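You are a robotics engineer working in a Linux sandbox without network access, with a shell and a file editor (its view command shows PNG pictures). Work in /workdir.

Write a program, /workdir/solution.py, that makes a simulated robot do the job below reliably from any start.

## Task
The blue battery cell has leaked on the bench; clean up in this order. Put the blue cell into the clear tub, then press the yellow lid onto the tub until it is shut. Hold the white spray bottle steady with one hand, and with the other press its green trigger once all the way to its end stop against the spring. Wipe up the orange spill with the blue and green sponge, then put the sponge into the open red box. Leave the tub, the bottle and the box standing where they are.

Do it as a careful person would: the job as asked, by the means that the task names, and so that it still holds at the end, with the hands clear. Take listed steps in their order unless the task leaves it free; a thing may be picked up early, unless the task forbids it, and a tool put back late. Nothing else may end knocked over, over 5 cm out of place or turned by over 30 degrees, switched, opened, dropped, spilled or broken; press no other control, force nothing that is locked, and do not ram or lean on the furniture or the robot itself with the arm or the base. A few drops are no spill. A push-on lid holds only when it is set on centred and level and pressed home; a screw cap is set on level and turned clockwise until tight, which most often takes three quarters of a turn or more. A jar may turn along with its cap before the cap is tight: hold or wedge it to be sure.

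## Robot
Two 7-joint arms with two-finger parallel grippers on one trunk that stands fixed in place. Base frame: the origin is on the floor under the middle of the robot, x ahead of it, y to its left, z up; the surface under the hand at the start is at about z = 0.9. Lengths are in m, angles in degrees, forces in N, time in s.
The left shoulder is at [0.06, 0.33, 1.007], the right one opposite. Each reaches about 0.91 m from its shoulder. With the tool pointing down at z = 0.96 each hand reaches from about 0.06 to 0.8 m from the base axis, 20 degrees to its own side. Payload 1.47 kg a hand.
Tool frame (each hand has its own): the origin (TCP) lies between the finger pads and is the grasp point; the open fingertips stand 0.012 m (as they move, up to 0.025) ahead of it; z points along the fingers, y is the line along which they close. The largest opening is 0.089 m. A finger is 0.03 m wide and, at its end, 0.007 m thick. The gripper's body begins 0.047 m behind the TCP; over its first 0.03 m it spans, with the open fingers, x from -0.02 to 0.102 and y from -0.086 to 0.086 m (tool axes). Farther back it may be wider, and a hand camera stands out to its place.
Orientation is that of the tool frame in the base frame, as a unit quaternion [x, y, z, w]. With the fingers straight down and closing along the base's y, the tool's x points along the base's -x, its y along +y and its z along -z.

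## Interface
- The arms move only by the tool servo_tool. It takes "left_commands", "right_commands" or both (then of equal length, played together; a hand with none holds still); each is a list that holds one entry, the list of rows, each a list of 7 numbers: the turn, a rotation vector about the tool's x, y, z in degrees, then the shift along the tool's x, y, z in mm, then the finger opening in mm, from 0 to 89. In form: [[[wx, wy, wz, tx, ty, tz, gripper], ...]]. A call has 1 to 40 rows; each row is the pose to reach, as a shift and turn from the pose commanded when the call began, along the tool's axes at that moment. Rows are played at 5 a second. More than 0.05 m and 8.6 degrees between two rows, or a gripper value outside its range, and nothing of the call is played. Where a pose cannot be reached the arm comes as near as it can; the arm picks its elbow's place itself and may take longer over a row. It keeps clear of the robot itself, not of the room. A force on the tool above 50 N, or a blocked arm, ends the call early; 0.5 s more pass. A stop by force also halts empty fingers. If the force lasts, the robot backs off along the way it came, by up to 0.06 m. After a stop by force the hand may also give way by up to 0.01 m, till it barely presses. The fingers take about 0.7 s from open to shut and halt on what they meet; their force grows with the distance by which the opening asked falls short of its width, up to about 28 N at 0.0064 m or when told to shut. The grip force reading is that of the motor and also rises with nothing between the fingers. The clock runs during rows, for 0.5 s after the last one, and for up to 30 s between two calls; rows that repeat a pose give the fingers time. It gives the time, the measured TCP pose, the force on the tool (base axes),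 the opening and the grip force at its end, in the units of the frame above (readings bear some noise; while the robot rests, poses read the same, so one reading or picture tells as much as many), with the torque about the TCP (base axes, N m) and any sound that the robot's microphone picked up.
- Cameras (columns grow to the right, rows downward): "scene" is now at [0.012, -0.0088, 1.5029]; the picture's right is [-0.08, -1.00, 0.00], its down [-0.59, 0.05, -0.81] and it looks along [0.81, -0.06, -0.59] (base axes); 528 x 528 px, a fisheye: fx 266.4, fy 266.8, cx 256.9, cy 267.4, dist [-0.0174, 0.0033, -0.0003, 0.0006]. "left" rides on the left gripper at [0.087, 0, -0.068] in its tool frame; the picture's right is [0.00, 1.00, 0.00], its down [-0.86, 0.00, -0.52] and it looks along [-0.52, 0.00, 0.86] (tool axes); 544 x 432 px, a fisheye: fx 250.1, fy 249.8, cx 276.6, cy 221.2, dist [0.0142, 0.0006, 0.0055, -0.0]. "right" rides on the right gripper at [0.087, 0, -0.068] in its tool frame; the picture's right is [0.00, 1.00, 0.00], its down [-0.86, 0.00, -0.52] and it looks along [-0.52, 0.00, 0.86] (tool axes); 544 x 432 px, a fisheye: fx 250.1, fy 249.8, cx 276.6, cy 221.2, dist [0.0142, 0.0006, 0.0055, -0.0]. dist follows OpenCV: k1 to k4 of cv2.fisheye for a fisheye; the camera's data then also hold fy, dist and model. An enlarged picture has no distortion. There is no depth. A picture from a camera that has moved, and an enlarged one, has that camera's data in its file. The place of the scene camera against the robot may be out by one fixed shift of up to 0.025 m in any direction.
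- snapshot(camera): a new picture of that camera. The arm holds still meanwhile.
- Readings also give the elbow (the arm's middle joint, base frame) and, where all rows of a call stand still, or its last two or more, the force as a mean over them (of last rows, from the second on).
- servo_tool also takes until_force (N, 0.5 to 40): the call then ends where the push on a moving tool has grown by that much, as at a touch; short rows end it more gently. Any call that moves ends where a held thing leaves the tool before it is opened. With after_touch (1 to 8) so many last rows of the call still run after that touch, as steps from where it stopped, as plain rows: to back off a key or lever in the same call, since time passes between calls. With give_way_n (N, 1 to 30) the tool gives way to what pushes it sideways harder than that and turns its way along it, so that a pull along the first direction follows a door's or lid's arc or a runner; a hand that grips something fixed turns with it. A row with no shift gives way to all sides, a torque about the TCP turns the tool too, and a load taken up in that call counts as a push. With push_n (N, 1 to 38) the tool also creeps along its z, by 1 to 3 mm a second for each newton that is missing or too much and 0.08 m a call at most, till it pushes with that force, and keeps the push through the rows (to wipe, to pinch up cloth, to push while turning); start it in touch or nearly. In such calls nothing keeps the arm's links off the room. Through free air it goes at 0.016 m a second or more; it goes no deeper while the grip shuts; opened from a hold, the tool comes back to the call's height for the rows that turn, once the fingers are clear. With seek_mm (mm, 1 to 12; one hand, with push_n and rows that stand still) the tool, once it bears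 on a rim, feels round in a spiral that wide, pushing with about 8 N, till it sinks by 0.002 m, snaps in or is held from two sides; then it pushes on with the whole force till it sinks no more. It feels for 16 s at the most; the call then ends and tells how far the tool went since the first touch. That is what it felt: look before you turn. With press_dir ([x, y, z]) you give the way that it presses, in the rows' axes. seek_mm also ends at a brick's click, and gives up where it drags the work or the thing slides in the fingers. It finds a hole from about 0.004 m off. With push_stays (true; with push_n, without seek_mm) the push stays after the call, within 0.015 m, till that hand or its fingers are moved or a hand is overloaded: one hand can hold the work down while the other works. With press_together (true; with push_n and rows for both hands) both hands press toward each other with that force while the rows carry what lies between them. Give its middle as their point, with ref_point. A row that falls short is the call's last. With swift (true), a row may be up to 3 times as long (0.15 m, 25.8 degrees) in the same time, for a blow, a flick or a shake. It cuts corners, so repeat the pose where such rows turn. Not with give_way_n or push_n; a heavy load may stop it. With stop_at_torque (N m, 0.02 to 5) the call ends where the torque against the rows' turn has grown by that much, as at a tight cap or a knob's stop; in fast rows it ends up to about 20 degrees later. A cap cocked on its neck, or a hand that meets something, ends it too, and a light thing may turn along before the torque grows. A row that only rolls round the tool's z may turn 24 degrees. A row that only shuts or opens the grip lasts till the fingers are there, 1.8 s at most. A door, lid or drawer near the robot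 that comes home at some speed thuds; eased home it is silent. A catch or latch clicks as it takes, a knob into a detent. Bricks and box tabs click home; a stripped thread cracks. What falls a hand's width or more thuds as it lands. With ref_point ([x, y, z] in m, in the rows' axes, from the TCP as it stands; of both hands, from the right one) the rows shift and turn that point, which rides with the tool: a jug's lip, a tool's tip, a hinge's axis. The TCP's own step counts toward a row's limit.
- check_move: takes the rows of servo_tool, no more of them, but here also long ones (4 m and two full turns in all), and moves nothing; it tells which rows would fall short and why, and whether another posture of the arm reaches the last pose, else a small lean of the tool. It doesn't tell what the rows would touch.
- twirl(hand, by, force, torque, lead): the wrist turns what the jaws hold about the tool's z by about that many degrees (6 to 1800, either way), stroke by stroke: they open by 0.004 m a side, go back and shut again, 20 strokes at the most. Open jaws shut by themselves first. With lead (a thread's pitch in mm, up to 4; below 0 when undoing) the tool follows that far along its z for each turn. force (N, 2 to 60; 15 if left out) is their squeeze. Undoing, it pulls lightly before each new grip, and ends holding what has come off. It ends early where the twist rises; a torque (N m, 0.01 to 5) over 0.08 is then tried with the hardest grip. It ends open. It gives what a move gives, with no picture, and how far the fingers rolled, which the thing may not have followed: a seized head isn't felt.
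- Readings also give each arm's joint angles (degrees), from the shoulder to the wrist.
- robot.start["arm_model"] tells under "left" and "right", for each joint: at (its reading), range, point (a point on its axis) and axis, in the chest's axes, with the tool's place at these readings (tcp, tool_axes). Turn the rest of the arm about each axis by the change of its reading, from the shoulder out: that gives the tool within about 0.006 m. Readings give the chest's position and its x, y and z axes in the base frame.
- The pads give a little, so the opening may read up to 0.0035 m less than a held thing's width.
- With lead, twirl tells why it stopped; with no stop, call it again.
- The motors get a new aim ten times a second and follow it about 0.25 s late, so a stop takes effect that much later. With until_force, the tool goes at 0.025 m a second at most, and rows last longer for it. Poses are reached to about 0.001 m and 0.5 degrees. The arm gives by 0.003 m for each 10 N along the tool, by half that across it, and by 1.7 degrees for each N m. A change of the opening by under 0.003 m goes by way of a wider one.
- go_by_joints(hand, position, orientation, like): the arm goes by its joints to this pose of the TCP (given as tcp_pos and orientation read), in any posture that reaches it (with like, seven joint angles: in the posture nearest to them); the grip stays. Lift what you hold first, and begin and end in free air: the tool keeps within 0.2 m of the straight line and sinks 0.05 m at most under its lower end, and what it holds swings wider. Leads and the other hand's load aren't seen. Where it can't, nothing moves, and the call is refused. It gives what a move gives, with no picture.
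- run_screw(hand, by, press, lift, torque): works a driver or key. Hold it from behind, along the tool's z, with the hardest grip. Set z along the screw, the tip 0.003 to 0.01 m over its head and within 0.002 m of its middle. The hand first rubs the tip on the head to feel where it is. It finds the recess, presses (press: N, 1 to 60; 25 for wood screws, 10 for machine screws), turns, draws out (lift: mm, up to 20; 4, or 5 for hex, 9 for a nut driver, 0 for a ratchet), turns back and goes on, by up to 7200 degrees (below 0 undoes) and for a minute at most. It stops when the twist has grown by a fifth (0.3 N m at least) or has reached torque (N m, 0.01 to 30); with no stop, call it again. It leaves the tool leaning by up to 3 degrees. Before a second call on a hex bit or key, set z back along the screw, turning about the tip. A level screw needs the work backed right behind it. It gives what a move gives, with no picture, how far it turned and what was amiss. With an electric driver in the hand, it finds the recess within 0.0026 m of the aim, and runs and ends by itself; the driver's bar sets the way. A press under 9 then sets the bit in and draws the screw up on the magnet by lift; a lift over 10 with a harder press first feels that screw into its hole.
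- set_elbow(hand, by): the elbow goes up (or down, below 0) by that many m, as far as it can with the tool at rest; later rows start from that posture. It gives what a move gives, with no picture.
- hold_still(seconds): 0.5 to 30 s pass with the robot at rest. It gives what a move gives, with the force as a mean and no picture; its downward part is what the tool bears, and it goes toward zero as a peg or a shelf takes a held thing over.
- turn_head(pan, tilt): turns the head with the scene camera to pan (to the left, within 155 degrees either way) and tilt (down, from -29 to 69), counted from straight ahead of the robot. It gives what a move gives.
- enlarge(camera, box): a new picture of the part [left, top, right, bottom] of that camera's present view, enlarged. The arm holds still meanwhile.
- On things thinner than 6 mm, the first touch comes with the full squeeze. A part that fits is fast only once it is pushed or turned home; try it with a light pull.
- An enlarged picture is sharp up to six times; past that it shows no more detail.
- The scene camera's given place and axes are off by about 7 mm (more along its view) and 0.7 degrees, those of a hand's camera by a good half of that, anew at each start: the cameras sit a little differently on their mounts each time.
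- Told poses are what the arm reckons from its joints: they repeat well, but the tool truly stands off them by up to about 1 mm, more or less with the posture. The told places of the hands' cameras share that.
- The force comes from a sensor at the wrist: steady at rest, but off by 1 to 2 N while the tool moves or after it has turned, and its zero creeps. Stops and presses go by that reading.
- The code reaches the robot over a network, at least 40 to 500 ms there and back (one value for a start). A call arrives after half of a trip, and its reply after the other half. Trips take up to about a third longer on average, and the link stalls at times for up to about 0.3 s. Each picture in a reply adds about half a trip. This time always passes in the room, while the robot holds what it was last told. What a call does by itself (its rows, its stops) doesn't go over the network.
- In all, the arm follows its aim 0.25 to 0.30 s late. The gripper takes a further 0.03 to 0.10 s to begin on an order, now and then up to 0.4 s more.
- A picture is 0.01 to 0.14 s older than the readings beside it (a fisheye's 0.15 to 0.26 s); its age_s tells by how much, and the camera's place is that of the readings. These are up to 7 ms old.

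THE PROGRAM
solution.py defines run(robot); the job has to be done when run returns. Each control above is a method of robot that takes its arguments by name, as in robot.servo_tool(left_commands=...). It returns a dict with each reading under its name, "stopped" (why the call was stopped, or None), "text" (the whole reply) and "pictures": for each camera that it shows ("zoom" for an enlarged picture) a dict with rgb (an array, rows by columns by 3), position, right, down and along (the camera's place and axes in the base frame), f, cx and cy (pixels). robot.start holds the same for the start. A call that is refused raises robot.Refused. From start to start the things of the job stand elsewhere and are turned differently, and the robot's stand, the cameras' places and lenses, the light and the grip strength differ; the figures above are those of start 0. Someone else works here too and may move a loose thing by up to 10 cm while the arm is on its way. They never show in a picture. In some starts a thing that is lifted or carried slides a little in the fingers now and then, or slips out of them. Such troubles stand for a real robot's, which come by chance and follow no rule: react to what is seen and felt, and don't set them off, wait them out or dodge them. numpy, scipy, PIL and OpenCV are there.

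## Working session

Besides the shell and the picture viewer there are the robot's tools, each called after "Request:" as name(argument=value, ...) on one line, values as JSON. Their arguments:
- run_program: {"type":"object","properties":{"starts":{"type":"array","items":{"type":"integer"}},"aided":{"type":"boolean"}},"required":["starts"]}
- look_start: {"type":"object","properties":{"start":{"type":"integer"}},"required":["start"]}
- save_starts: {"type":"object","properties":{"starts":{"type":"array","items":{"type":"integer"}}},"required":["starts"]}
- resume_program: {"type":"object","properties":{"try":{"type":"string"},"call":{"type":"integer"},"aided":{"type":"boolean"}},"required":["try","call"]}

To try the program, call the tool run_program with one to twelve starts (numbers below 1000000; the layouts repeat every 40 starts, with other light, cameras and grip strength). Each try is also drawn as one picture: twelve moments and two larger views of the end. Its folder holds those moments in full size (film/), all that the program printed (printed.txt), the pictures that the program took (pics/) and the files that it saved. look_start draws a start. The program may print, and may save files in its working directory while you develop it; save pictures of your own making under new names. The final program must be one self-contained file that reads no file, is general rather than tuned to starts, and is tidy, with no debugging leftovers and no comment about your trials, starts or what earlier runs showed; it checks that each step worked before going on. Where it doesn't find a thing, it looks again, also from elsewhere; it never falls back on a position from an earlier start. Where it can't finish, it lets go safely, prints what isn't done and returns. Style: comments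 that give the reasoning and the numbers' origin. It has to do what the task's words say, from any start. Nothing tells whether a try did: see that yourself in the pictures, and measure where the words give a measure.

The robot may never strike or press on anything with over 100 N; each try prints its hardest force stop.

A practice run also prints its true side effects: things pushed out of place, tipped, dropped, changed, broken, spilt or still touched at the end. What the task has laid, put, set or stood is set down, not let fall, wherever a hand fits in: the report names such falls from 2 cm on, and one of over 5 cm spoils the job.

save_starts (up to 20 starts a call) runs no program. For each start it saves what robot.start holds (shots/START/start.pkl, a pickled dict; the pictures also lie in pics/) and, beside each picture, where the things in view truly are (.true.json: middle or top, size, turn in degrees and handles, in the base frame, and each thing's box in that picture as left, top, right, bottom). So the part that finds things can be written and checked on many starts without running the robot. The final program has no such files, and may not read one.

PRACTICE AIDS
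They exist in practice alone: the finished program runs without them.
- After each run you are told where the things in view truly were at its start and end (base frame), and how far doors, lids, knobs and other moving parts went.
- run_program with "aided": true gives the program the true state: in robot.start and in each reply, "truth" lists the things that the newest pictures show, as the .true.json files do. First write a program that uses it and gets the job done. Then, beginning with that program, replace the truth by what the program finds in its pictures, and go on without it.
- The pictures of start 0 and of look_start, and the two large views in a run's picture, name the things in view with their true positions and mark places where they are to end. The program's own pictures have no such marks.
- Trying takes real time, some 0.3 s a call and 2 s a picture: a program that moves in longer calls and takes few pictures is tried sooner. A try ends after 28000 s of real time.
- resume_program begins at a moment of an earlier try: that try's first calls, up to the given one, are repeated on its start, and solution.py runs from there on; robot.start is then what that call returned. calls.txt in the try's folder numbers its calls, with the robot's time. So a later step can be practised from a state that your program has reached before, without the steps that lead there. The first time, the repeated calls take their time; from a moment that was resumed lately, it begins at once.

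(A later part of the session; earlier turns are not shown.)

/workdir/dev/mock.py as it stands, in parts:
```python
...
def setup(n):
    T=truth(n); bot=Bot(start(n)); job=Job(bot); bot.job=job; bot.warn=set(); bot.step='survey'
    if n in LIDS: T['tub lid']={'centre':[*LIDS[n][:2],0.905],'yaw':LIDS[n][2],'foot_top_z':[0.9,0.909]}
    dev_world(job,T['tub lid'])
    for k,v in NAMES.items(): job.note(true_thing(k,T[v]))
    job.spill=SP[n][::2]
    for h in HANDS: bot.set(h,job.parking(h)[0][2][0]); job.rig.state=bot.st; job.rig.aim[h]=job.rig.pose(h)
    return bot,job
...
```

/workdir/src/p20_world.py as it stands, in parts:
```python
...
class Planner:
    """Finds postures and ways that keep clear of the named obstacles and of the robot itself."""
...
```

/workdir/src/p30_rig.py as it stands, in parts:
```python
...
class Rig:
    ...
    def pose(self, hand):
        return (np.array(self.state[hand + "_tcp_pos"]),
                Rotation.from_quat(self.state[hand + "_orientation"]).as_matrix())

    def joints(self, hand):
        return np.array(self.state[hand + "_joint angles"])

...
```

```bash
cd /workdir; cat src/p72_lid.py src/p74_spray.py
```

```text
# ---------------------------------------------------------------- the lid

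# The lid is wider than the fingers open. So it is slid till it juts out over the bench's edge,
# with its middle 15 mm inside, and is pinched there, the tips 12 mm deep.
INSET, PINCH = 0.015, LID_RADIUS - 0.012 + tip_ahead(LID_HEIGHT)
# It is set on 12 mm too far and sloping by 12 degrees, then drawn back by 7 mm more than that: its
# skirt has 3 mm of play on the tub, and the tub's place is known to 4 mm.
BEYOND, SLOPE, PULL = 0.012, 12, 0.007


def pinch_runs(lid, az, roll):
    """Level fingers, one under and one over the lid. The pinch; the lift, up and inward, so that the
    lid is over the bench should it slip; and the pose 4 cm before the pinch."""
    R = tool(az, 88, roll)
    p = lid + LID_HEIGHT / 2 * UP - PINCH * heading(az)
    return [(p, R), (p + 0.06 * UP + 0.02 * heading(az), R), (p - 0.04 * R[..., 2], R)]


def pinched(roll):
    """The lid in the axes of the tool that pinches it."""
    R = tool(0, 90, roll).T
    return Thing("lid", R @ np.array([PINCH, 0, -LID_HEIGHT / 2]), R)


def cover_runs(tub, held):
    """The lid too far over the tub, its far side low, so that its skirt hangs outside the far rim
    while the lower finger still clears the near one. Then the fingers' way out, back and up."""
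    az = np.arange(0, 360, 10)
    axes = turn(2, az) @ turn(1, SLOPE)
    p, R = holding(held, tub.p + (TUB_HEIGHT + 0.002) * UP + BEYOND * heading(az), axes)
    out = p - (BEYOND + PULL + 0.038) * axes[:, :, 0]
    return [(p, R), (out, R), (out + 0.03 * UP, R), (p + 0.04 * UP, R)], 0.0


def slide_runs(lid, goal):
    """The fingers, 70 mm apart, stand behind the lid like the sides of a V and so keep it centred."""
    way = unit(goal - lid)
    R = tool(azimuth(way), 0, np.array([0, 180]))
    behind = (0.014 + np.sqrt(LID_RADIUS ** 2 - 0.035 ** 2)) * way
    low = (0.0025 + tip_ahead(0.07)) * UP + 0 * R[:, 0]
    start, end = lid - behind + low - 0.014 * way, goal - behind + low
    return [(start, R), (end, R), (end - 0.012 * way + 0.07 * UP, R), (start + 0.07 * UP, R)], 0.0


def slide_lid(job, hand, goal):
    job.rig.fingers(hand, 0.07)
    (start, R), (end, _), (above, _), (over, _) = job.approach(hand, "lid", lambda lid: slide_runs(lid.p, goal), 0.07, ("bench", "lid"))
    job.rig.move(hand, (over, R), start + 0.02 * UP)
    job.rig.move(hand, start, until_force=5)
    job.rig.move(hand, end, speed=0.06, rest=1)
    job.rig.move(hand, at_height(above, end[2]), above)
    job.note(Thing("lid", goal, np.eye(3)))


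def pinches(job, spots, inward, cost):
    """The ways to pinch the lid at these spots from which it also gets onto the tub, the
    cheapest first: cost, hand, spot, azimuths and roll. At a slant of over 45 degrees
    the lower finger would meet the bench."""
    index, slant = grid(range(len(spots)), np.arange(-45, 46, 15))
    index, options = index.astype(int), []
    for hand in HANDS:
        for roll in (90, -90):
            held = pinched(roll)
            cover = job.alone(hand, cover_runs(job.things["tub"], held)[0], 0.015, load=held.filling(), skip=("tub", "lid"))
            runs = pinch_runs(spots[index], inward[index] + slant, roll)
            for total, i, _ in cover and job.alone(hand, runs, 0.03, cost[index] + np.abs(slant) / 100, 20, skip=("lid",)):
                options.append((total + cover[0][0], hand, spots[index[i]], inward[index[i]], roll))
    return sorted(options, key=lambda option: option[0])


def pinch_lid(job, hand, inward, roll):
    job.park(OTHER[hand])
    job.rig.fingers(hand, 0.03)
    slant = np.arange(-45, 46, 5)
    runs = pinch_runs(job.things["lid"].p, inward + slant, roll)
    i = job.go(hand, job.plan.reach(hand, runs, 0.03, np.abs(slant) / 100, skip=("lid",), keep=8), "to pinch the lid")
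    (p, R), (lifted, _), (before, _) = [(p[i], R[i]) for p, R in runs]
    job.rig.move(hand, (before, R))
    job.rig.move(hand, p, until_force=5)
    job.take(hand, "lid", 0.0)
    job.held[hand] = pinched(roll)
    job.check_hold(hand)
    job.rig.move(hand, p + 0.015 * UP, lifted, speed=0.08)
    job.check_hold(hand)


def fetch_lid(job):
    """Brings the lid to the edge and takes it. It is pushed where the fingers have room behind it and
    a straight way ahead, since that is exact; else it is dragged, leg by leg."""
    for _ in range(9):
        refine_edge(job.bench, job.inspect("lid"), job.things["lid"].p)
        job.plan.obstacles["bench"] = job.bench.solids()
        lid = job.things["lid"].p
        if abs(job.bench.inside(lid) - INSET) < 0.007:
            for _, hand, _, inward, roll in pinches(job, lid[None], azimuth(-job.bench.outward(lid))[None], np.zeros(1))[:1]:
                return pinch_lid(job, hand, inward, roll)
        spots, inward = job.bench.edge_spots(INSET, lid)
        far = np.linalg.norm(spots - lid, axis=1)
        straight = elbow_room(job, "lid", np.linspace(lid, spots, 20)).min(0) > 0
        options = pinches(job, spots, inward, np.where((elbow_room(job, "lid", spots) > 0.01) & (far > 0.005), 4 * far + ~straight, np.inf))
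        first(options, "place at the edge to pinch the lid")
        costs = {tuple(spot): cost for cost, _, spot, _, _ in options[::-1] if cost < options[0][0] + 2}
        slides = [(costs[tuple(spot)] + cheapest(job.alone(hand, slide_runs(lid, spot)[0], 0.07, skip=("bench", "lid"))), hand, tuple(spot))
                  for spot in spots[straight] if tuple(spot) in costs for hand in HANDS]
        cost, hand, spot = min(slides, default=(np.inf, None, None))
        if np.isfinite(cost):
            slide_lid(job, hand, np.array(spot))
        else:
            drag_toward(job, "lid", np.array(list(costs)), np.array(list(costs.values())) / 4)
    raise Trouble("the lid does not come to lie at the edge")


def cover_tub(job, hand):
    (p, R), (out, _), (above, _), (over, _) = job.approach(hand, "tub", lambda tub: cover_runs(tub, job.held[hand]), 0.015, ("tub",))
    job.check_hold(hand)
    job.rig.move(hand, (over, R))
    if not job.lower(hand, p, force=1.5):
        raise Trouble("the lid met no rim")
    # Drawn back along its own slope, just clear of the rim, the skirt hooks the tub and centres it.
    rise = (job.rig.pose(hand)[0][2] + 0.001 - p[2]) * UP
    job.rig.move(hand, (p + rise, R))
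    job.rig.move(hand, p + rise + (BEYOND + PULL) * unit(out - p), speed=0.012)
    job.let_go(hand, 0.014)
    job.rig.move(hand, out + rise, speed=0.1)
    job.rig.move(hand, above)
    job.note(Thing("lid", job.things["tub"].p + (SHUT_HEIGHT - LID_HEIGHT + 0.002) * UP, np.eye(3)))


def press_runs(lid):
    p, R, lean = fingertips_on(at_height(lid.p, BENCH + SHUT_HEIGHT))
    return [(p, R), (p + 0.06 * UP, R)], lean / 30


def press_lid(job, hand):
    """Tells whether the lid is home: it snaps at about 13 N, and one that rides on the rim stays 4 mm too high."""
    job.rig.fingers(hand, 0.0)
    (p, R), (over, _) = job.approach(hand, "lid", press_runs, 0.0, ("lid", "tub"))
    job.rig.move(hand, (over, R))
    job.lower(hand, p + 0.004 * UP, beyond=0.01)
    job.rig.glide(hand, p - 0.014 * UP, speed=0.008, until_force=22)
    snapped = "snap" in job.rig.state["text"]
    job.rig.move(hand, p + 0.012 * UP, speed=0.05)
    home = snapped or job.lower(hand, p) and job.rig.pose(hand)[0][2] < p[2] + 0.0015
    job.rig.move(hand, over)
    return home


def nudge_runs(lid, tub):
    """A lid that rides on the rim hangs lowest where it juts out. Pushed from there with the back
    of the shut fingers, it slides till its skirt meets the tub, and drops into place."""
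    out = heading(azimuth(lid.p - tub.p))
    lean, roll = grid((0, -20, 20, -40, 40), (0, 180))
    R = tool(azimuth(out) + 90, lean, roll)
    tips = at_height(tub.p, BENCH + TUB_HEIGHT - 0.012) - tip_ahead(0.0) * R[:, :, 2]
    start = tips + (np.linalg.norm((lid.p - tub.p)[:2]) + LID_RADIUS + 0.020) * out
    return [(tips + (LID_RADIUS + 0.002) * out, R), (start, R), (start + 0.05 * UP, R)], np.abs(lean) / 40


def nudge_lid(job):
    poses, cost = nudge_runs(job.things["lid"], job.things["tub"])
    hand = min(HANDS, key=lambda h: cheapest(job.alone(h, poses, 0.0, cost, skip=("lid", "tub"))))
    job.park(OTHER[hand])
    job.rig.fingers(hand, 0.0)
    i = job.go(hand, job.plan.reach(hand, poses, 0.0, cost, skip=("lid", "tub")), "to centre the lid")
    end, start, over = (p[i] for p, _ in poses)
    job.rig.move(hand, start, until_force=4)
    job.rig.move(hand, end, speed=0.012)
    job.rig.move(hand, start, over)


def lid_on_tub(job):
    return job.things["lid"].p[2] > BENCH + 0.06


def shut_the_tub(job):
    if not job.holder("lid") and not lid_on_tub(job):
        job.inspect("tub")
        fetch_lid(job)
    if job.holder("lid"):
        cover_tub(job, job.holder("lid"))
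    hand = job.nearer(job.things["tub"].p)
    for _ in range(4):
        job.inspect("lid", hand)
        if not lid_on_tub(job):
            raise Trouble("the lid is not on the tub")
        if press_lid(job, hand):
            return
        # Under the lid the tub shows only from the side.
        views = []
        for _ in range(2):
            views.append(job.face(hand, job.things["lid"].p - 0.04 * UP, "lid", 50, views))
        job.find("lid", views, job.things["lid"].p, 0.125)
        job.find("tub", views, job.things["lid"].p, 0.05)
        nudge_lid(job)
    raise Trouble("the lid does not go home")

# ---------------------------------------------------------------- the spray

TRIGGER = np.array([0.046, 0.0, 0.209])     # near the trigger's free end, in the bottle's axes
STROKE = 0.017                              # how far that point travels to the end stop


def hold_runs(bottle):
    """Holds close to the trigger's height, so that its push cannot tip the bottle: by the flat
    sides of the head, from any side that is square to them, or by the collar from behind."""
    tilt, roll = grid(np.arange(-60, 91, 15), (0, 180))
    head = tool(0 * tilt, tilt, roll), np.tile([-0.012, 0, 0.249], (len(tilt), 1)), np.abs(tilt - 20) / 150
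    az, tilt, roll = grid((-30, -15, 15, 30), (75, 90), (0, 180))
    collar = tool(az, tilt, roll), np.tile([0, 0, 0.208], (len(az), 1)), 0.8 + np.abs(az) / 60
    R, pads, cost = (np.concatenate(both) for both in zip(head, collar))
    p, R = bottle.p + (pads - 0.013 * R[:, :, 2]) @ bottle.R.T, bottle.R @ R
    return [(p, R), (p - 0.07 * R[:, :, 2], R)], cost


def trigger_runs(bottle):
    """Shut fingers, flat, push the trigger back: with their tip where they come from the front,
    with their corner or their side where they come from the side."""
    slant, tilt, roll = grid(np.arange(-120, 121, 10), (90, 75, 60, 105), (90, -90))
    R = bottle.R @ tool(180 + slant, tilt, roll)
    back = -bottle.R[:, 0]
    side = 0.015 * np.clip(np.abs(slant) / 40, 0, 1) * np.sign(R[:, :, 0] @ back)
    depth = tip_ahead(0.0) - 0.012 * np.clip((np.abs(slant) - 50) / 30, 0, 1)
    p = bottle.p + bottle.R @ TRIGGER - side[:, None] * R[:, :, 0] - depth[:, None] * R[:, :, 2]
    cost = (np.abs(slant) / 100) ** 3 + np.abs(tilt - 90) / 60
    return [(p + (STROKE + 0.004) * back, R), (p, R), (p - 0.035 * back, R)], cost


def choose_hold(job, bottle):
    """The hand and the hold that leave the other hand the best way to the trigger, or None."""
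    options = []
    (holds, hold_cost), (pushes, push_cost) = hold_runs(bottle), trigger_runs(bottle)
    for hand in HANDS:
        if job.plan.reach(OTHER[hand], pushes, 0.0, push_cost, skip=("bottle",), other=None):
            for cost, i, postures in job.alone(hand, holds, 0.06, hold_cost, skip=("bottle",), keep=8):
                holder = np.concatenate(job.plan.body(hand, postures[0], 0.024))
                for more, _, _ in job.plan.reach(OTHER[hand], pushes, 0.0, push_cost, skip=("bottle",), other=holder):
                    options.append((cost + more, hand, i))
    return min(options, default=None)


def push_trigger(job, hand):
    """One stroke. The spring takes 5 N at first and 10 N at the end, so 13 N after a full travel
    is the end stop. The holding hand works against what its own arm gives."""
    rig, holder, bottle = job.rig, OTHER[hand], job.things["bottle"]
    poses, cost = trigger_runs(bottle)
    back = -bottle.R[:, 0]
    rig.fingers(hand, 0.0)
    i = job.go(hand, job.plan.reach(hand, poses, 0.0, cost, skip=("bottle",)), "to the trigger")
    p, R = poses[1][0][i], poses[1][1][i]
    rig.move(hand, (p - 0.010 * back, R), speed=0.05, rest=3)
    zero, anchor, (steady, axes) = rig.force(hand), rig.pose(holder)[0], rig.aim[holder]
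    depth, force, touch, against = -0.010, 0.0, None, 0.0
    while force < 13 and depth < 0.045:
        depth += 0.004 if force < 8.5 else 0.002
        against += 0.7 * (rig.pose(holder)[0] - anchor) @ back
        stopped = rig.rows({hand: [(p + depth * back, R, 0.0)] * 3, holder: [(steady - against * back, axes, 0.0)] * 3})
        force, apart = (zero - rig.force(hand)) @ back, (rig.pose(hand)[0] - rig.pose(holder)[0]) @ back
        touch = apart if touch is None and force > 2 else touch
        if stopped:
            break
    rig.rows({hand: [(p + d * back, R, 0.0) for d in np.linspace(depth, -0.035, 7)[1:]],
              holder: [(steady - s * against * back, axes, 0.0) for s in (0.6, 0.3, 0, 0, 0, 0)]})
    if force < 13 or apart - touch < 0.011:
        raise Trouble(f"the trigger did not go to its stop: {force:.0f} N at the end")
    job.sprayed = True


def hold_bottle(job, hand, runs):
    """Shuts a hand on the bottle's head; gives the run, whose first pose is the hold."""
    job.rig.fingers(hand, 0.06)
    run = job.approach(hand, "bottle", runs, 0.06, ("bottle",))
    job.rig.move(hand, run[-1])
    job.rig.move(hand, run[0], until_force=4)
    if not 0.018 < job.rig.fingers(hand, 0.0) < 0.036:
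        job.rig.fingers(hand, 0.06)
        job.rig.move(hand, run[-1], speed=0.08)
        raise Trouble("the fingers did not close on the bottle's head")
    return run


def carry_runs(bottle, goal):
    """By its head, from above, and only 15 mm high, so that it stays standing should it slip."""
    ((p, R), (over, _)), cost = hold_runs(bottle)
    shift, lift = goal - bottle.p, 0.015 * UP
    poses = [p, p + lift, p + shift + lift, p + shift, over + shift, over]
    return [(place, R) for place in poses], np.where(R[:, 2, 2] < -0.45, cost, np.inf)


def carrier(job, goal):
    """What it costs to carry the bottle straight to a goal, and the hand that does it."""
    bottle = job.things["bottle"]
    room = job.plan.room(bottle.filling() + np.linspace(0, 1, 12)[:, None, None] * np.append(goal - bottle.p, 0), ("bench", "bottle"))
    poses, cost = carry_runs(bottle, goal)
    cost = cost + (0 if room.min() > min(room[0], room[-1], 0.013) - 0.003 else np.inf)
    return min((cheapest(job.alone(hand, poses, 0.06, cost, skip=("bottle",))), hand) for hand in HANDS)


def carry_bottle(job, goal):
    hand = carrier(job, goal)[1]
    _, lifted, hanging, (down, _), away, _ = hold_bottle(job, hand, lambda bottle: carry_runs(bottle, goal))
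    try:
        job.rig.move(hand, lifted, hanging, speed=0.05)
        job.lower(hand, down, force=6)      # it weighs 8 N
    finally:
        job.rig.fingers(hand, 0.06)
        job.note(Thing("bottle", job.things["bottle"].p + at_height(job.rig.pose(hand)[0] - lifted[0], 0), job.things["bottle"].R))
    job.rig.move(hand, away, speed=0.08)


def within_reach(job):
    """The nearest free place, off the spill, to which the bottle can be carried and where both hands get at it."""
    bottle = job.things["bottle"]
    places = sheet(bottle.p, 0.36, 0.04).reshape(-1, 3)
    far = np.max([np.linalg.norm(places - arm.shoulder, axis=1) for arm in job.rig.arms.values()], 0)
    room = job.plan.room(bottle.filling() + np.column_stack([places - bottle.p, 0 * far])[:, None], ("bench", "bottle"))
    dry = np.linalg.norm(places[:, None] - job.spill, axis=-1).min(1) > 0.06
    for i in np.argsort(np.linalg.norm(places - bottle.p, axis=1) + 2 * np.maximum(0, far - 0.8)):
        if far[i] < 0.9 and room[i] > 0.02 and dry[i] and job.bench.inside(places[i]) > 0.07 and np.isfinite(carrier(job, places[i])[0]):
            job.note(Thing("bottle", places[i], bottle.R))
            choice = choose_hold(job, job.things["bottle"])
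            job.note(bottle)
            if choice:
                return places[i]
    raise Trouble("the two hands cannot both reach the bottle")


def look_at_bottle(job):
    """Its white head hides the green parts from above, so it is looked at from two sides."""
    job.inspect("bottle", slant=50, unlike=[job.inspect("bottle", slant=50)])
    return job.things["bottle"]


def spray(job):
    """A bottle that only one hand can reach is brought nearer for this, and put back afterwards."""
    if not job.sprayed:      # only once, whatever goes wrong afterwards
        choice = choose_hold(job, look_at_bottle(job))
        if not choice:
            job.bottle_home = job.bottle_home or job.things["bottle"]
            carry_bottle(job, within_reach(job))
            choice = choose_hold(job, look_at_bottle(job))
        if not choice:
            raise Trouble("the two hands cannot both reach the bottle")
        _, hand, index = choice

        def runs(bottle):
            poses, cost = hold_runs(bottle)
            return poses, np.where(np.arange(len(cost)) == index, cost, np.inf)

        _, over = hold_bottle(job, hand, runs)
        try:
            push_trigger(job, OTHER[hand])
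            job.park(OTHER[hand])
        finally:
            job.rig.fingers(hand, 0.06)
            job.rig.glide(hand, over, speed=0.08)
    for _ in range(3):
        if not job.bottle_home or np.linalg.norm(look_at_bottle(job).p - job.bottle_home.p) < 0.015:
            return
        carry_bottle(job, job.bottle_home.p)
    raise Trouble("the bottle is not back in its place")
```

```bash
cd /workdir; cat src/p76_wipe.py src/p78_box.py src/p90_main.py; cat dev/mock.py dev/log.py dev/fix.py dev/ub.sh
```

```text
# ---------------------------------------------------------------- the spill

SWATH = np.array([0.030, 0.018])    # half length and half width of the part of the sponge that bears


def stroke_runs(job, held, spill):
    """Straight strokes over the spill, with the sponge turned any way, each cut to the longest
    piece on which the hand stays clear. Gives the runs (end, start, over the start), and which
    spill points each one covers."""
    yaw, axis, lane = grid(np.arange(0, 360, 15), (0, 1), np.arange(-0.06, 0.061, 0.01))
    axis = axis.astype(int)
    along, across = heading(yaw + 90 * axis), heading(yaw + 90 * axis + 90)
    middle = at_height(spill.mean(0), BENCH + 0.016) + lane[:, None] * across
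    u = np.einsum("npk,nk->np", spill - middle[:, None], along)
    near = np.abs(np.einsum("npk,nk->np", spill - middle[:, None], across)) < SWATH[1 - axis][:, None]
    steps = np.linspace(np.where(near, u, 0).min(1) - 0.025, np.where(near, u, 0).max(1) + 0.025, 9).T
    p, R = holding(held, middle[:, None] + steps[..., None] * along[:, None], (turn(2, yaw) @ face_down(held))[:, None])
    free = np.zeros(steps.shape, bool)
    useful = near.any(1)
    free[useful] = job.plan.hand_room(p[useful], R[useful], openings(held)[1], held.filling(), ("bench", "sponge")) > 0.006
    length = np.zeros(steps.shape, int)
    for k in range(steps.shape[1]):
        length[:, k] = (length[:, k - 1] + 1) * free[:, k]
    rows, last = np.arange(len(yaw)), length.argmax(1)
    begin = np.minimum(last - length[rows, last] + 1, last)
    reach = SWATH[axis][:, None] - 0.005
    covered = near & (u > steps[rows, begin][:, None] - reach) & (u < steps[rows, last][:, None] + reach) & (last > begin)[:, None]
    return [(p[rows, last], R[:, 0]), (p[rows, begin], R[:, 0]), (p[rows, begin] + 0.04 * UP, R[:, 0])], covered


def best_stroke(job, hand, held, spill):
    poses, covered = stroke_runs(job, held, spill)
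    cost = np.where(covered.any(1), 6 * (1 - covered.mean(1)), np.inf)
    found = job.alone(hand, poses, openings(held)[1], cost, 3, load=held.filling(), skip=("bench", "sponge"))
    return found, poses, covered


def spill_left(job, hand):
    """What two looks from different sides show of the spill, within 2 cm of where it lay. Where
    neither look reaches, it counts as still there."""
    middle, views, left = job.spill.mean(0), [], []
    for slant in (0, 20):
        views.append(job.face(hand, middle, "", slant, views))
        places, wet = find_spill(views[-1:], middle, 0.1, 0.004)
        left += [p for p in places[wet] if np.linalg.norm(job.spill - p, axis=1).min() < 0.02]
    shown = sum(view.sample(job.spill[None], "free")[0][0] for view in views)
    return np.reshape(left + list(job.spill[shown < 0.5]), (-1, 3))


def wipe(job):
    if not job.holder("sponge"):
        job.inspect("box")
        boxing = {hand: min(cost for cost, _ in boxing_grips(job, hand)) for hand in HANDS}

        def errand(hand, held):      # the other hand is to put it into the box
            return min(boxing[OTHER[hand]], boxing[hand] + 3, 12) + cheapest(best_stroke(job, hand, held, job.spill[::4])[0])

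        fetch_sponge(job, errand)
    hand, left = job.holder("sponge"), job.spill
    for _ in range(4):
        while len(left):
            found, poses, covered = best_stroke(job, hand, job.held[hand], left)
            if not found:
                break
            job.park(OTHER[hand])
            i = job.go(hand, found, "to the spill")
            (end, R), (start, _), (over, _) = [(p[i], R[i]) for p, R in poses]
            job.rig.move(hand, (over, R))
            job.check_hold(hand)
            if not job.lower(hand, start + 0.004 * UP, force=2.5, beyond=0.012):
                raise Trouble("the sponge did not touch the bench")
            z = job.rig.pose(hand)[0][2]
            job.rig.move(hand, at_height(end, z), at_height(start, z), speed=0.08)
            job.rig.move(hand, over)
            left = left[~covered[i]]
        left = spill_left(job, hand)
        if len(left) < 3:      # two points of 4 mm are within the pictures' noise
            return
    raise Trouble("some of the spill is left")

# ---------------------------------------------------------------- the sponge into the box

# Across the sponge's width the fingers have no room to open in the box. So the other hand takes it
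# over across its thickness: from an end or a corner (degrees round from a long side, and where the
# pads' middle lies on it).
THICKNESS_GRIPS = [(90, -0.039, 0.0), (55, -0.033, 0.020), (30, -0.027, 0.021)]
HALF_TURNS = [np.eye(3), turn(0, 180), turn(1, 180), turn(2, 180)]      # these leave its shape as it is


def boxing_grips(job, hand):
    """The grips across the thickness, in the sponge's axes, with what it costs this hand to box it so."""
    options = []
    for angle, x, y in THICKNESS_GRIPS:
        for roll in (90, -90):
            R = tool(angle - 90, 90, roll)
            grip = np.array([x, y, 0]) - 0.012 * R[:, 2], R
            options.append((stow_cost(job, hand, in_hand("sponge", grip)), grip))
    return options


def choose_meeting(job, giver, offers):
    """The grip, of those offered with their costs, and the pose of the sponge in which both hands
    can hold it, low over the bench in front of the robot and with the fingers leaning toward each other."""
    taker, held, random = OTHER[giver], job.held[giver], np.random.default_rng(0)
    fist = placed(hand_spheres(job.rig.opening[giver]), -held.R.T @ held.p, held.R.T)
    options = []
    for cost, (p, R) in sorted(offers, key=lambda offer: offer[0]):
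        for flip in HALF_TURNS:
            grip = flip @ p, flip @ R
            taken = in_hand("sponge", grip)
            wide = openings(taken)[0]
            room = min(gap(placed(hand_spheres(opening), *grip), fist) for opening in openings(taken)[:2])
            if room < 0.003 or cost >= min(options, default=(np.inf,))[0] - 1:
                continue
            places = random.uniform((0.3, -0.15, BENCH + 0.1), (0.5, 0.15, BENCH + 0.35), (3000, 3))
            axes = Rotation.random(3000, random).as_matrix()
            (p1, R1), (p2, R2) = holding(held, places, axes), holding(taken, places, axes)
            across = np.array([0.3, -1 if giver == "left" else 1, -0.5])
            awkward = (2 - R1[:, :, 2] @ unit(across) - R2[:, :, 2] @ unit(across * (1, -1, 1)) + 3 * (places[:, 2] - BENCH - 0.1)
                       + np.maximum(0, 1 - room / 0.01) + np.where(job.bench.inside(places) > 0.03, cost, np.inf))
            for total, i, postures in job.plan.reach(giver, [(p1, R1), (p1 - 0.06 * R1[:, :, 2], R1)], OPEN, awkward, job.load(giver), other=None, keep=6):
                other = np.concatenate(job.plan.body(giver, postures[0], job.rig.opening[giver]))
                run = [(p2[i], R2[i]), (p2[i] - 0.06 * R2[i, :, 2], R2[i])]
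                for more, _, _ in job.plan.reach(taker, run, wide, other=other, keep=1):
                    options.append((total + more, len(options), postures[0], grip))
    return first(sorted(options), "place where both hands can hold the sponge")[2:]


def hand_over(job, giver, offers):
    taker, held = OTHER[giver], job.held[giver]
    job.park(taker)
    posture, grip = choose_meeting(job, giver, offers)
    job.go(giver, [(0, 0, [posture])], "to the other hand")
    job.check_hold(giver)
    p, R = job.rig.pose(giver)
    job.note(Thing("sponge", p + R @ held.p, R @ held.R))
    sponge, (wide, squeeze, _) = job.things["sponge"], openings(in_hand("sponge", grip))
    there, axes = sponge.p + sponge.R @ grip[0], sponge.R @ grip[1]
    try:
        job.rig.fingers(taker, wide)
        job.go(taker, job.plan.reach(taker, [(there, axes), (there - 0.06 * axes[:, 2], axes)], wide, skip=("sponge",)), "to the sponge")
        # Between the pads the sponge may have slid or turned.
        views = [job.view(taker)]
        seen = fit(sponge, views, [0, 2, 4], axes=R)
        if match(seen, views) > max(match(sponge, views) + 0.15, ENOUGH["sponge"]):
            job.note(seen)
            there, axes = seen.p + seen.R @ grip[0], seen.R @ grip[1]
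        job.check_hold(giver)
        job.rig.move(taker, (there - 0.05 * axes[:, 2], axes), there, until_force=5)
        job.take(taker, "sponge", squeeze)
        if not job.holds(taker):
            job.held[taker] = None
            job.rig.fingers(taker, wide)
            job.rig.move(taker, there - 0.06 * axes[:, 2])
            raise Trouble("the other hand did not get hold of the sponge")
    finally:
        job.plan.obstacles.pop("sponge", None)
    job.rig.fingers(giver, OPEN)
    job.held[giver] = None
    job.rig.move(giver, p - 0.06 * R[:, 2], speed=0.08)
    job.check_hold(taker)
    job.park(giver)


def sponge_in_box(job, view):
    """Whether a view from above has at least 12 square cm of the sponge's colours, half of its
    smallest face, in the box's opening, with no more than a tenth of that patch beyond the walls."""
    box = job.things["box"]
    places = sheet(box.middle(), 0.14, 0.002)
    patches, _ = ndimage.label(blur(sum(view.sample(places, "blue", "green")), 1) > 0.4)
    within = (np.abs((places - box.p) @ box.R)[..., :2] < (0.078, 0.053)).all(-1)
    sponge = np.isin(patches, patches[within]) & (patches > 0)
    return (sponge & within).sum() > max(300, 0.9 * sponge.sum())


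def box_the_sponge(job):
    if not job.holder("sponge"):
        if sponge_in_box(job, job.inspect("box")):
            return
        fetch_sponge(job, lambda hand, held: float(hand == job.nearer(job.things["box"].p)))
    offers = {hand: boxing_grips(job, hand) for hand in HANDS}
    best = {hand: min(cost for cost, _ in offers[hand]) for hand in HANDS}
    for _ in range(2):
        hand = job.holder("sponge")
        taker, held = OTHER[hand], job.held[hand]
        if stow_cost(job, hand, held) + 6 * (not by_thickness(held)) <= min(best[taker] + 1, best[hand] + 3):
            break
        # If only this hand gets to the box, the other takes the sponge in any way and hands it back.
        hand_over(job, hand, offers[taker] if best[taker] + 1 <= best[hand] + 3 else [(0.0, grip) for _, grip in offers[taker]])
    hand = job.holder("sponge")
    stow(job, hand)
    if not sponge_in_box(job, job.inspect("box", hand)):
        raise Trouble("the sponge is not in the box")

# ---------------------------------------------------------------- the whole job

# Each step, and the things that are looked for anew when it has gone wrong.
STEPS = [("look over the bench", survey, ()),
         ("put the cell into the tub", tub_the_cell, ("tub", "cell")),
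         ("shut the tub", shut_the_tub, ("lid", "tub")),
         ("spray once", spray, ("bottle",)),
         ("wipe up the spill", wipe, ("box", "sponge")),
         ("put the sponge into the box", box_the_sponge, ("box", "sponge"))]


def recover(job, names):
    """After a mishap: notes what the hands have lost, takes them clear and looks for these things anew."""
    job.rig.call("hold_still", seconds=1.0)
    for hand in HANDS:
        if job.held[hand] and not job.holds(hand):
            job.rig.fingers(hand, job.rig.width(hand) + 0.01)
            job.held[hand] = None
        job.back_off(hand)
    if names:
        for hand in HANDS:
            job.park(hand)
        views = [view for own in look_round(job).values() for view in own[::3]]
        for name in names:
            if not job.holder(name) and not (name == "tub" and lid_on_tub(job)):
                find_things(job, [name], views)


def persist(job, what, step, names=()):
    """Tries a step up to five times; every step takes up the work from where things stand."""
    for attempt in range(5):
        try:
            if attempt:
                recover(job, names)
            return step(job) or True
        except Trouble as trouble:
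            print(f"While trying to {what}: {trouble}")
    return False


def stand_clear(job):
    """Sets down whatever is still in a hand, and parks both."""
    for hand in HANDS:
        if job.held[hand]:
            set_down(job, hand)
        job.back_off(hand)
    for hand in HANDS:
        job.park(hand)


def run(robot):
    job = Job(robot)
    todo = list(STEPS)
    while todo and persist(job, *todo[0]):
        todo.pop(0)
    persist(job, "take the hands clear", stand_clear)
    print("Not done: " + "; ".join(what for what, *_ in todo) if todo else "All done.")
# kinematic dry run of the planning on saved layouts: python3 mock.py [starts]   (env STEPS=...)
from h import *
import traceback
SRC=sorted(glob.glob('/workdir/src/p*.py'))
for f in SRC:
    if 'p9' not in f: exec(compile(open(f).read(),f,'exec'))
exec(open('/workdir/dev/fix.py').read())
SP=pickle.load(open('/workdir/dev/spills.pkl','rb'))
LIDS={0:(0.88,-0.2,90),21:(0.83,-0.25,90),8:(0.52,0.3,-90),31:(0.52,0.3,-90)}
class V0: pass
def _view(job,hand):
    v=V0(); p,R=job.rig.pose(hand); v.p=p+R@CAMERA; return v
Job.view=_view
Job.spot=lambda job,name,view:True
def fit(t,*a,**k): return t
def match(*a): return 1
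def refine_edge(*a): pass
def spill_left(job,hand): job.face(hand,job.spill.mean(0)); return job.spill[:0]
def sponge_in_box(job,view): return np.linalg.norm((job.things['sponge'].p-job.things['box'].p)[:2])<0.06
class Done(Exception): pass
_pt=push_trigger
def push_trigger(j,h):
    try: _pt(j,h)
    except Done: j.rig.move(h,j.rig.pose(h)[0]+0.025*j.things['bottle'].R[:,0]); j.sprayed=True
class Bot:
    class Refused(Exception): pass
    def __init__(s,st): s.start=dict(st); s.st={k:v for k,v in st.items() if k not in('pictures','arm_model')}; s.st.update(stopped=None,text='snap'); s.legs=0; s.nul=0; s.deg=0; s.nrows=0
    def set(s,h,q):
        p,R=s.job.rig.arms[h].pose(q); s.st=dict(s.st); s.st[h+'_joint angles']=q; s.st[h+'_tcp_pos']=p; s.st[h+'_orientation']=Rotation.from_matrix(R).as_quat()
    def hold_still(s,seconds): return s.st
    def go_by_joints(s,hand,position,orientation,like):
        s.nul+=1; s.deg+=np.abs(np.array(like)-s.st[hand+'_joint angles']).max(); s.set(hand,np.array(like)); s.st['stopped']=None; return s.st
    def servo_tool(s,until_force=None,**k):
        if len([c for c in k if 'commands' in c])==2: raise Done()
        h='left' if 'left_commands' in k else 'right'; arm=s.job.rig.arms[h]; q=np.array(s.st[h+'_joint angles']); p0,R0=s.job.rig.aim[h]
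        for r in k[h+'_commands'][0]:
            s.nrows+=1; s.legs+=1
            q,miss=arm.follow(q,p0+R0@np.array(r[3:6])/1000,R0@Rotation.from_rotvec(r[:3],degrees=True).as_matrix())
            if miss>0.002 or arm.slack(q)<0: s.warn.add(f'short:{s.step}')
        s.set(h,q); g=r[6]/1000; held=s.job.held[h]
        s.st[h+'_grip_width']=max(g,{'shut_the_tub':0.009,'tub_the_cell':0.018,'spray':0.024}.get(s.step,0.0))
        s.st[h+'_finger_force']=4
        s.st['stopped']='touch' if until_force in(1.5,2,2.5,22) else None
        return s.st
def setup(n):
    T=truth(n); bot=Bot(start(n)); job=Job(bot); bot.job=job; bot.warn=set(); bot.step='survey'
    if n in LIDS: T['tub lid']={'centre':[*LIDS[n][:2],0.905],'yaw':LIDS[n][2],'foot_top_z':[0.9,0.909]}
    dev_world(job,T['tub lid'])
    for k,v in NAMES.items(): job.note(true_thing(k,T[v]))
    job.spill=SP[n][::2]
    for h in HANDS: bot.set(h,job.parking(h)[0][2][0]); job.rig.state=bot.st; job.rig.aim[h]=job.rig.pose(h)
    return bot,job
_ho=hand_over
def hand_over(job,giver,offers):
    _ho(job,giver,offers); h=job.held[OTHER[giver]]; p,R=job.rig.pose(OTHER[giver]); job.rig.robot.info.append(f'{giver[0]}>a{np.degrees(np.arcsin(abs(h.R[2,0])-1e-9)):.0f} z{p[2]:.2f}')
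def _tr(name,fmt):
    f=globals()[name]
    def g(job,*a): job.rig.robot.info.append(fmt(job,*a)); return f(job,*a)
    globals()[name]=g
_tr('drag',lambda j,h,n,g:f'drag{h[0]}{g[:2].round(2)}'); _tr('slide_lid',lambda j,h,g:f'V{h[0]}{g[:2].round(2)}'); _tr('carry_bottle',lambda j,g:f'carry{g[:2].round(2)}'); _tr('pinch_lid',lambda j,h,*a:f'p{h[0]}')
_way=Planner.way
def way(s,*a):
    w=_way(s,*a)
    if w is None: s.rig.robot.info.append('noway')
    return w
Planner.way=way
_sw=Job.swing
def swing(s,*a):
    ok=_sw(s,*a)
    if not ok: s.rig.robot.info.append('stray')
    return ok
Job.swing=swing
if __name__=='__main__':
  steps=os.environ.get('STEPS','tub_the_cell,shut_the_tub,spray,wipe,box_the_sponge').split(',')
  for n in [int(a) for a in sys.argv[1:]] or STARTS:
    t=time.time(); bot,job=setup(n); out=bot.info=[]
    for st in steps:
        bot.step=st; l=bot.legs
        try: globals()[st](job); out.append(f'{bot.legs-l}')
        except Trouble as e:
            out.append(f'[{st}: {e}]')
            for h in HANDS:
                if job.held[h]: job.held[h]=None
            for h in HANDS: bot.set(h,job.rest[h][0][2][0]); job.rig.state=bot.st; job.rig.aim[h]=job.rig.pose(h)
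    if 'box_the_sponge' in steps:
        b,g=job.things['box'],job.things['sponge']; rest,bey=settling(((g.p-b.p)@b.R)[None],(b.R.T@g.R)[None]); out.append('sink %.0f rest %.0f beyond %.0f'%(1000*(g.p[2]-.9-rest[0]),1000*rest[0],1000*bey[0]))
    print(n,*out,'null',bot.nul,'rows',bot.nrows,bot.warn or '',f'{time.time()-t:.0f}s',flush=True)
import pickle,time,traceback
np.set_printoptions(precision=4,suppress=True,linewidth=200)
LOG=open('log.txt','w'); SHOTS=[]; TRUTH={}; STATE={'n':0,'step':'start'}
def log(*a): print(*a,file=LOG,flush=True)
def upd(r):
    T=r.get('truth') or []
    for t in T:
        if t['name']=='tub lid' and 'tray' not in STATE: o,R=dev_frame(t); STATE['tray']=(o+R@[0.835,0.36,0])[:2]
    for t in T:
        if t['name']=='battery cell' and 0.9045<t['foot_top_z'][0]<0.912 and np.linalg.norm(np.array(t['centre'][:2])-STATE.get('tray',np.array(t['centre'][:2])))<0.13: continue
        o=TRUTH.get(t['name'])
        if o and (np.linalg.norm(np.array(o['centre'])-t['centre'])>0.0015 or o.get('now')!=t.get('now')): log('      moved',t['name'],o['centre'],'->',t['centre'],'tilt',t.get('tilt'),'yaw',t.get('yaw'),t.get('now',''))
        TRUTH[t['name']]=t
_call=Rig.call
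def call(s,name,**a):
    r=_call(s,name,**a); STATE['n']+=1
    h=a.get('hand') or ('left' if 'left_commands' in a else 'right' if 'right_commands' in a else None)
    if h and h+'_tcp_pos' in r:
        extra=[l for l in r['text'].split('\n') if not l.startswith(('t:','left_','right_','chest','head','left joints','right joints','stopped in'))]
        dq=np.abs(np.array(r[h+'_joint angles'])-a['like']).max().round() if 'like' in a else ''
        log(STATE['n'],name[:5],h[0],r['t'],r[h+'_tcp_pos'],'F',r[h+'_force'],'w',r[h+'_grip_width'],r[h+'_finger_force'],dq,(r['stopped'] or '')[:120],*extra)
    elif name!='hold_still': log(STATE['n'],name,a,len(SHOTS))
    upd(r); return r
Rig.call=call
_view=Job.view
def view(job,cam):
    v=_view(job,cam); v.index=len(SHOTS)
    SHOTS.append(dict(n=STATE['n'],cam=cam,step=STATE['step'],by=[f.name for f in traceback.extract_stack()[-6:-1]],truth=dict(TRUTH),mount=job.mount[cam],
        things={k:(t.p,t.R) for k,t in job.things.items()},
        state={k:v for k,v in job.rig.state.items() if k not in('pictures','truth','text')},held={h:(v.name,v.p,v.R) for h,v in job.held.items() if v}))
    pickle.dump(SHOTS,open('shots.pkl','wb')); return v
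Job.view=view
_note=Job.note
def note(job,t):
    T=TRUTH.get(NAMES[t.name]); e=''
    if T: T=true_thing(t.name,T); e=f"err {np.round(1000*(t.p-T.p))} {wrap(azimuth(t.R[:,0])-azimuth(T.R[:,0]),180 if t.name=='sponge' else 360):.0f}"
    log('   note',t.name,t.p,f'{azimuth(t.R[:,0]):.0f} up {t.R[2].round(1)}',e); _note(job,t)
Job.note=note
_persist=persist
def persist(job,what,step,names=()):
    STATE['step']=step.__name__; STATE['job']=job; log('==',step.__name__,f'cpu {time.process_time():.0f}')
    if step.__name__=='survey': upd(job.rig.robot.start)
    def logged(job):
        try: return step(job)
        except Trouble: log(traceback.format_exc()); raise
    return _persist(job,what,logged,names)
_find=Job.find
def find(job,name,views,middle,radius,*a):
    ok=_find(job,name,views,middle,radius,*a); log('   find',name,[getattr(v,'index',None) for v in views],radius,ok,f'q {match(job.things[name],job.unmixed(name,views)):.2f}' if name!='tub' and name in job.things else f"q {STATE.get('qt',0):.2f}"); return ok
Job.find=find
_spot=Job.spot
def spot(job,name,view):
    ok=_spot(job,name,view)
    if name!='tub': log('   spot',name,view.index,ok,f'q {match(job.things[name],job.unmixed(name,[view])):.2f}')
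    return ok
Job.spot=spot
_ft=find_tub
def find_tub(*a):
    r=_ft(*a); STATE['qt']=r[1]; return r
def dev_frame(lid):
    """bench frame from the lid's truth: start-1 frame -> base"""
    R=turn(2,lid['yaw']+90); return at_height(lid['centre'],0)-R@np.array([0.42,0.3,0]),R
def dev_world(job,lid):
    o,R=dev_frame(lid)
    job.bench=Bench(o+R@np.array([0.7,0.15,0]),lid['yaw']+90,(0.4,0.7))
    O=job.plan.obstacles
    O['bench']=job.bench.solids()
    O['clutter']=[b.moved(o,R) for b in (block((0.655,0.815),(-0.335,-0.105),(0.9,0.97)),block((0.76,0.815),(-0.33,-0.2),(0.9,1.03)),block((0.71,0.81),(-0.175,-0.125),(0.9,1.13)),
        block((0.76,0.92),(0.26,0.46),(0.9,0.98)),block((0.83,1.05),(0.55,0.8),(0.9,1.04)),block((1.03,1.1),(-0.55,0.02),(0.9,1.04)),block((0.57,0.79),(-0.53,-0.35),(0.9,0.925)),
        block((0.3,1.2),(-1.2,-0.6),(0,1.02)),block((0.75,1.3),(-1.2,-0.6),(0,2)),block((0.2,1.2),(0.9,1.5),(0,1.1)))]
def true_thing(name,t):
    if name=='sponge':
        C=np.array(t['corners']); e=C[1]-C[0]
        if np.linalg.norm(e[:2])<0.075: e=C[2]-C[1]
        return Thing(name,t['centre'],turn(2,azimuth(e)))
    foot=at_height(t['centre'],t['foot_top_z'][0] if name=='lid' else 0.9)
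    if name=='cell': return Thing(name,t['centre'],np.eye(3) if t['tilt']<45 else turn(2,t['yaw'])@turn(1,90))
    if name=='bottle': return Thing(name,foot+0.0045*heading(t['yaw']),turn(2,t['yaw']+180))
    return Thing(name,foot,turn(2,t['yaw']) if name=='box' else np.eye(3))
NAMES={'cell':'battery cell','tub':'sample tub','lid':'tub lid','sponge':'cleaning sponge','box':'reject box','bottle':'spray bottle'}
cd /workdir; cat src/p*.py dev/fix.py dev/log.py $1 > solution.py; python3 -c "import ast;ast.parse(open('/workdir/solution.py').read())"
```

```bash
cd /workdir/dev; export OMP_NUM_THREADS=1 OPENBLAS_NUM_THREADS=1; cat h.py par.sh ed.py; cat > w1.py <<'E'
from mock import *
import mock
n=int(sys.argv[1]); bot,job=setup(n); bot.info=[]
CASES=[]
_w=Planner.way
def way(s,hand,goal,load,bench,hubs):
    t=time.time(); w=_w(s,hand,goal,load,bench,hubs)
    if w is None:
        print('noway',hand,s.rig.joints(hand).round(),goal.round(),s.rig.pose(hand)[0].round(2),s.rig.arms[hand].pose(goal)[0].round(2),f'{time.time()-t:.1f}s')
        CASES.append(dict(n=n,hand=hand,goal=goal,load=load,hubs=hubs,st={k:v for k,v in s.rig.state.items()},opening=dict(s.rig.opening),things={k:(t.p,t.R) for k,t in job.things.items() if k in s.obstacles}))
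    return w
Planner.way=way
for st in os.environ.get('STEPS','tub_the_cell,shut_the_tub').split(','):
    bot.step=st
    try: getattr(mock,st)(job)
    except Trouble as e: print(st,e)
print(bot.info)
pickle.dump(CASES,open(f'/tmp/noway{n}.pkl','wb'))
E
(python3 w1.py 21 > /tmp/w21.txt 2>&1 &) ; python3 w1.py 28; python3 w1.py 31; cat /tmp/w21.txt
```

```text
import numpy as np, cv2, pickle, json, glob, os, sys, time
from scipy.spatial.transform import Rotation
np.set_printoptions(precision=4,suppress=True,linewidth=170)
def start(s): return pickle.load(open(f'/workdir/shots/{s}/start.pkl','rb'))
def loadpic(f):
    p=json.load(open(f[:-4]+'.json')); p={k:(np.array(v) if isinstance(v,list) else v) for k,v in p.items()}; p['rgb']=cv2.imread(f)[...,::-1].copy(); return p
def truth(s):
    T={}
    for f in glob.glob(f'/workdir/shots/{s}/pics/*.true.json'):
        for t in json.load(open(f))['things']:
            if t['name']=='battery cell' and t['foot_top_z'][0]>0.904: continue
            T[t['name']]=t
    return T
STARTS=[s for s in range(40) if s!=13]
s=$1; set -- $(cat R.txt); n=$(( $# / 2 )); python3 $s ${@:1:$n} > /tmp/a.txt 2>&1 & python3 $s ${@:$((n+1))} > /tmp/b.txt 2>&1; wait; cat /tmp/a.txt /tmp/b.txt
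def sub(f,a,b):
    f=f if '/' in f else __import__('glob').glob(f'/workdir/src/{f}*')[0]
    s=open(f).read(); assert s.count(a)==1,(f,s.count(a),a); open(f,'w').write(s.replace(a,b))
def between(f,a,z,b):
    """replace from marker a up to (not including) marker z"""
    f=f if '/' in f else __import__('glob').glob(f'/workdir/src/{f}*')[0]
    s=open(f).read(); i=s.index(a); j=s.index(z,i+1) if z else len(s); open(f,'w').write(s[:i]+b+s[j:])
noway left [  22.  -39.   -3.  142.   17.   81. -104.] [  30.  -14.  101.  163.  -46.   88. -110.] [0.29 0.18 1.03] [0.16 0.13 0.91] 8.7s
noway left [-114.   34. -126.  173.  -54.   79. -128.] [  46.   13.  -15.  114.  -71.   90. -143.] [0.22 0.13 0.96] [0.57 0.29 1.04] 3.4s
noway left [-114.   34. -126.  173.  -54.   79. -128.] [  29.   22.    3.  101.  -69.  102. -142.] [0.22 0.13 0.96] [0.57 0.29 1.04] 3.3s
['Vl[0.26 0.13]', 'pl', 'noway', 'noway', 'noway']
['Vl[0.42 0.5 ]', 'pl']
noway right [ 30.  32. 117. 163. -48. 130.  88.] [ -20.   35.   38.   91. -110.   71.   26.] [ 0.12 -0.16  0.96] [ 0.78 -0.39  1.04] 5.3s
noway right [ 30.  32. 117. 163. -48. 130.  88.] [ -38.   35.   54.  100. -122.   64.   26.] [ 0.12 -0.16  0.96] [ 0.78 -0.4   1.04] 5.0s
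noway right [ 30.  32. 117. 163. -48. 130.  88.] [  19.   25.  -19.   98. -102.   39.   36.] [ 0.12 -0.16  0.96] [ 0.78 -0.4   1.04] 5.0s
noway right [ 30.  32. 117. 163. -48. 130.  88.] [-44.  36.  26.  85.  78.  53. 155.] [ 0.12 -0.16  0.96] [ 0.78 -0.47  1.04] 4.2s
shut_the_tub the right hand finds no way to the tub
['dragr[ 0.65 -0.13]', 'dragr[ 0.53 -0.07]', 'Vl[ 0.17 -0.15]', 'pr', 'noway', 'noway', 'noway', 'noway']
```

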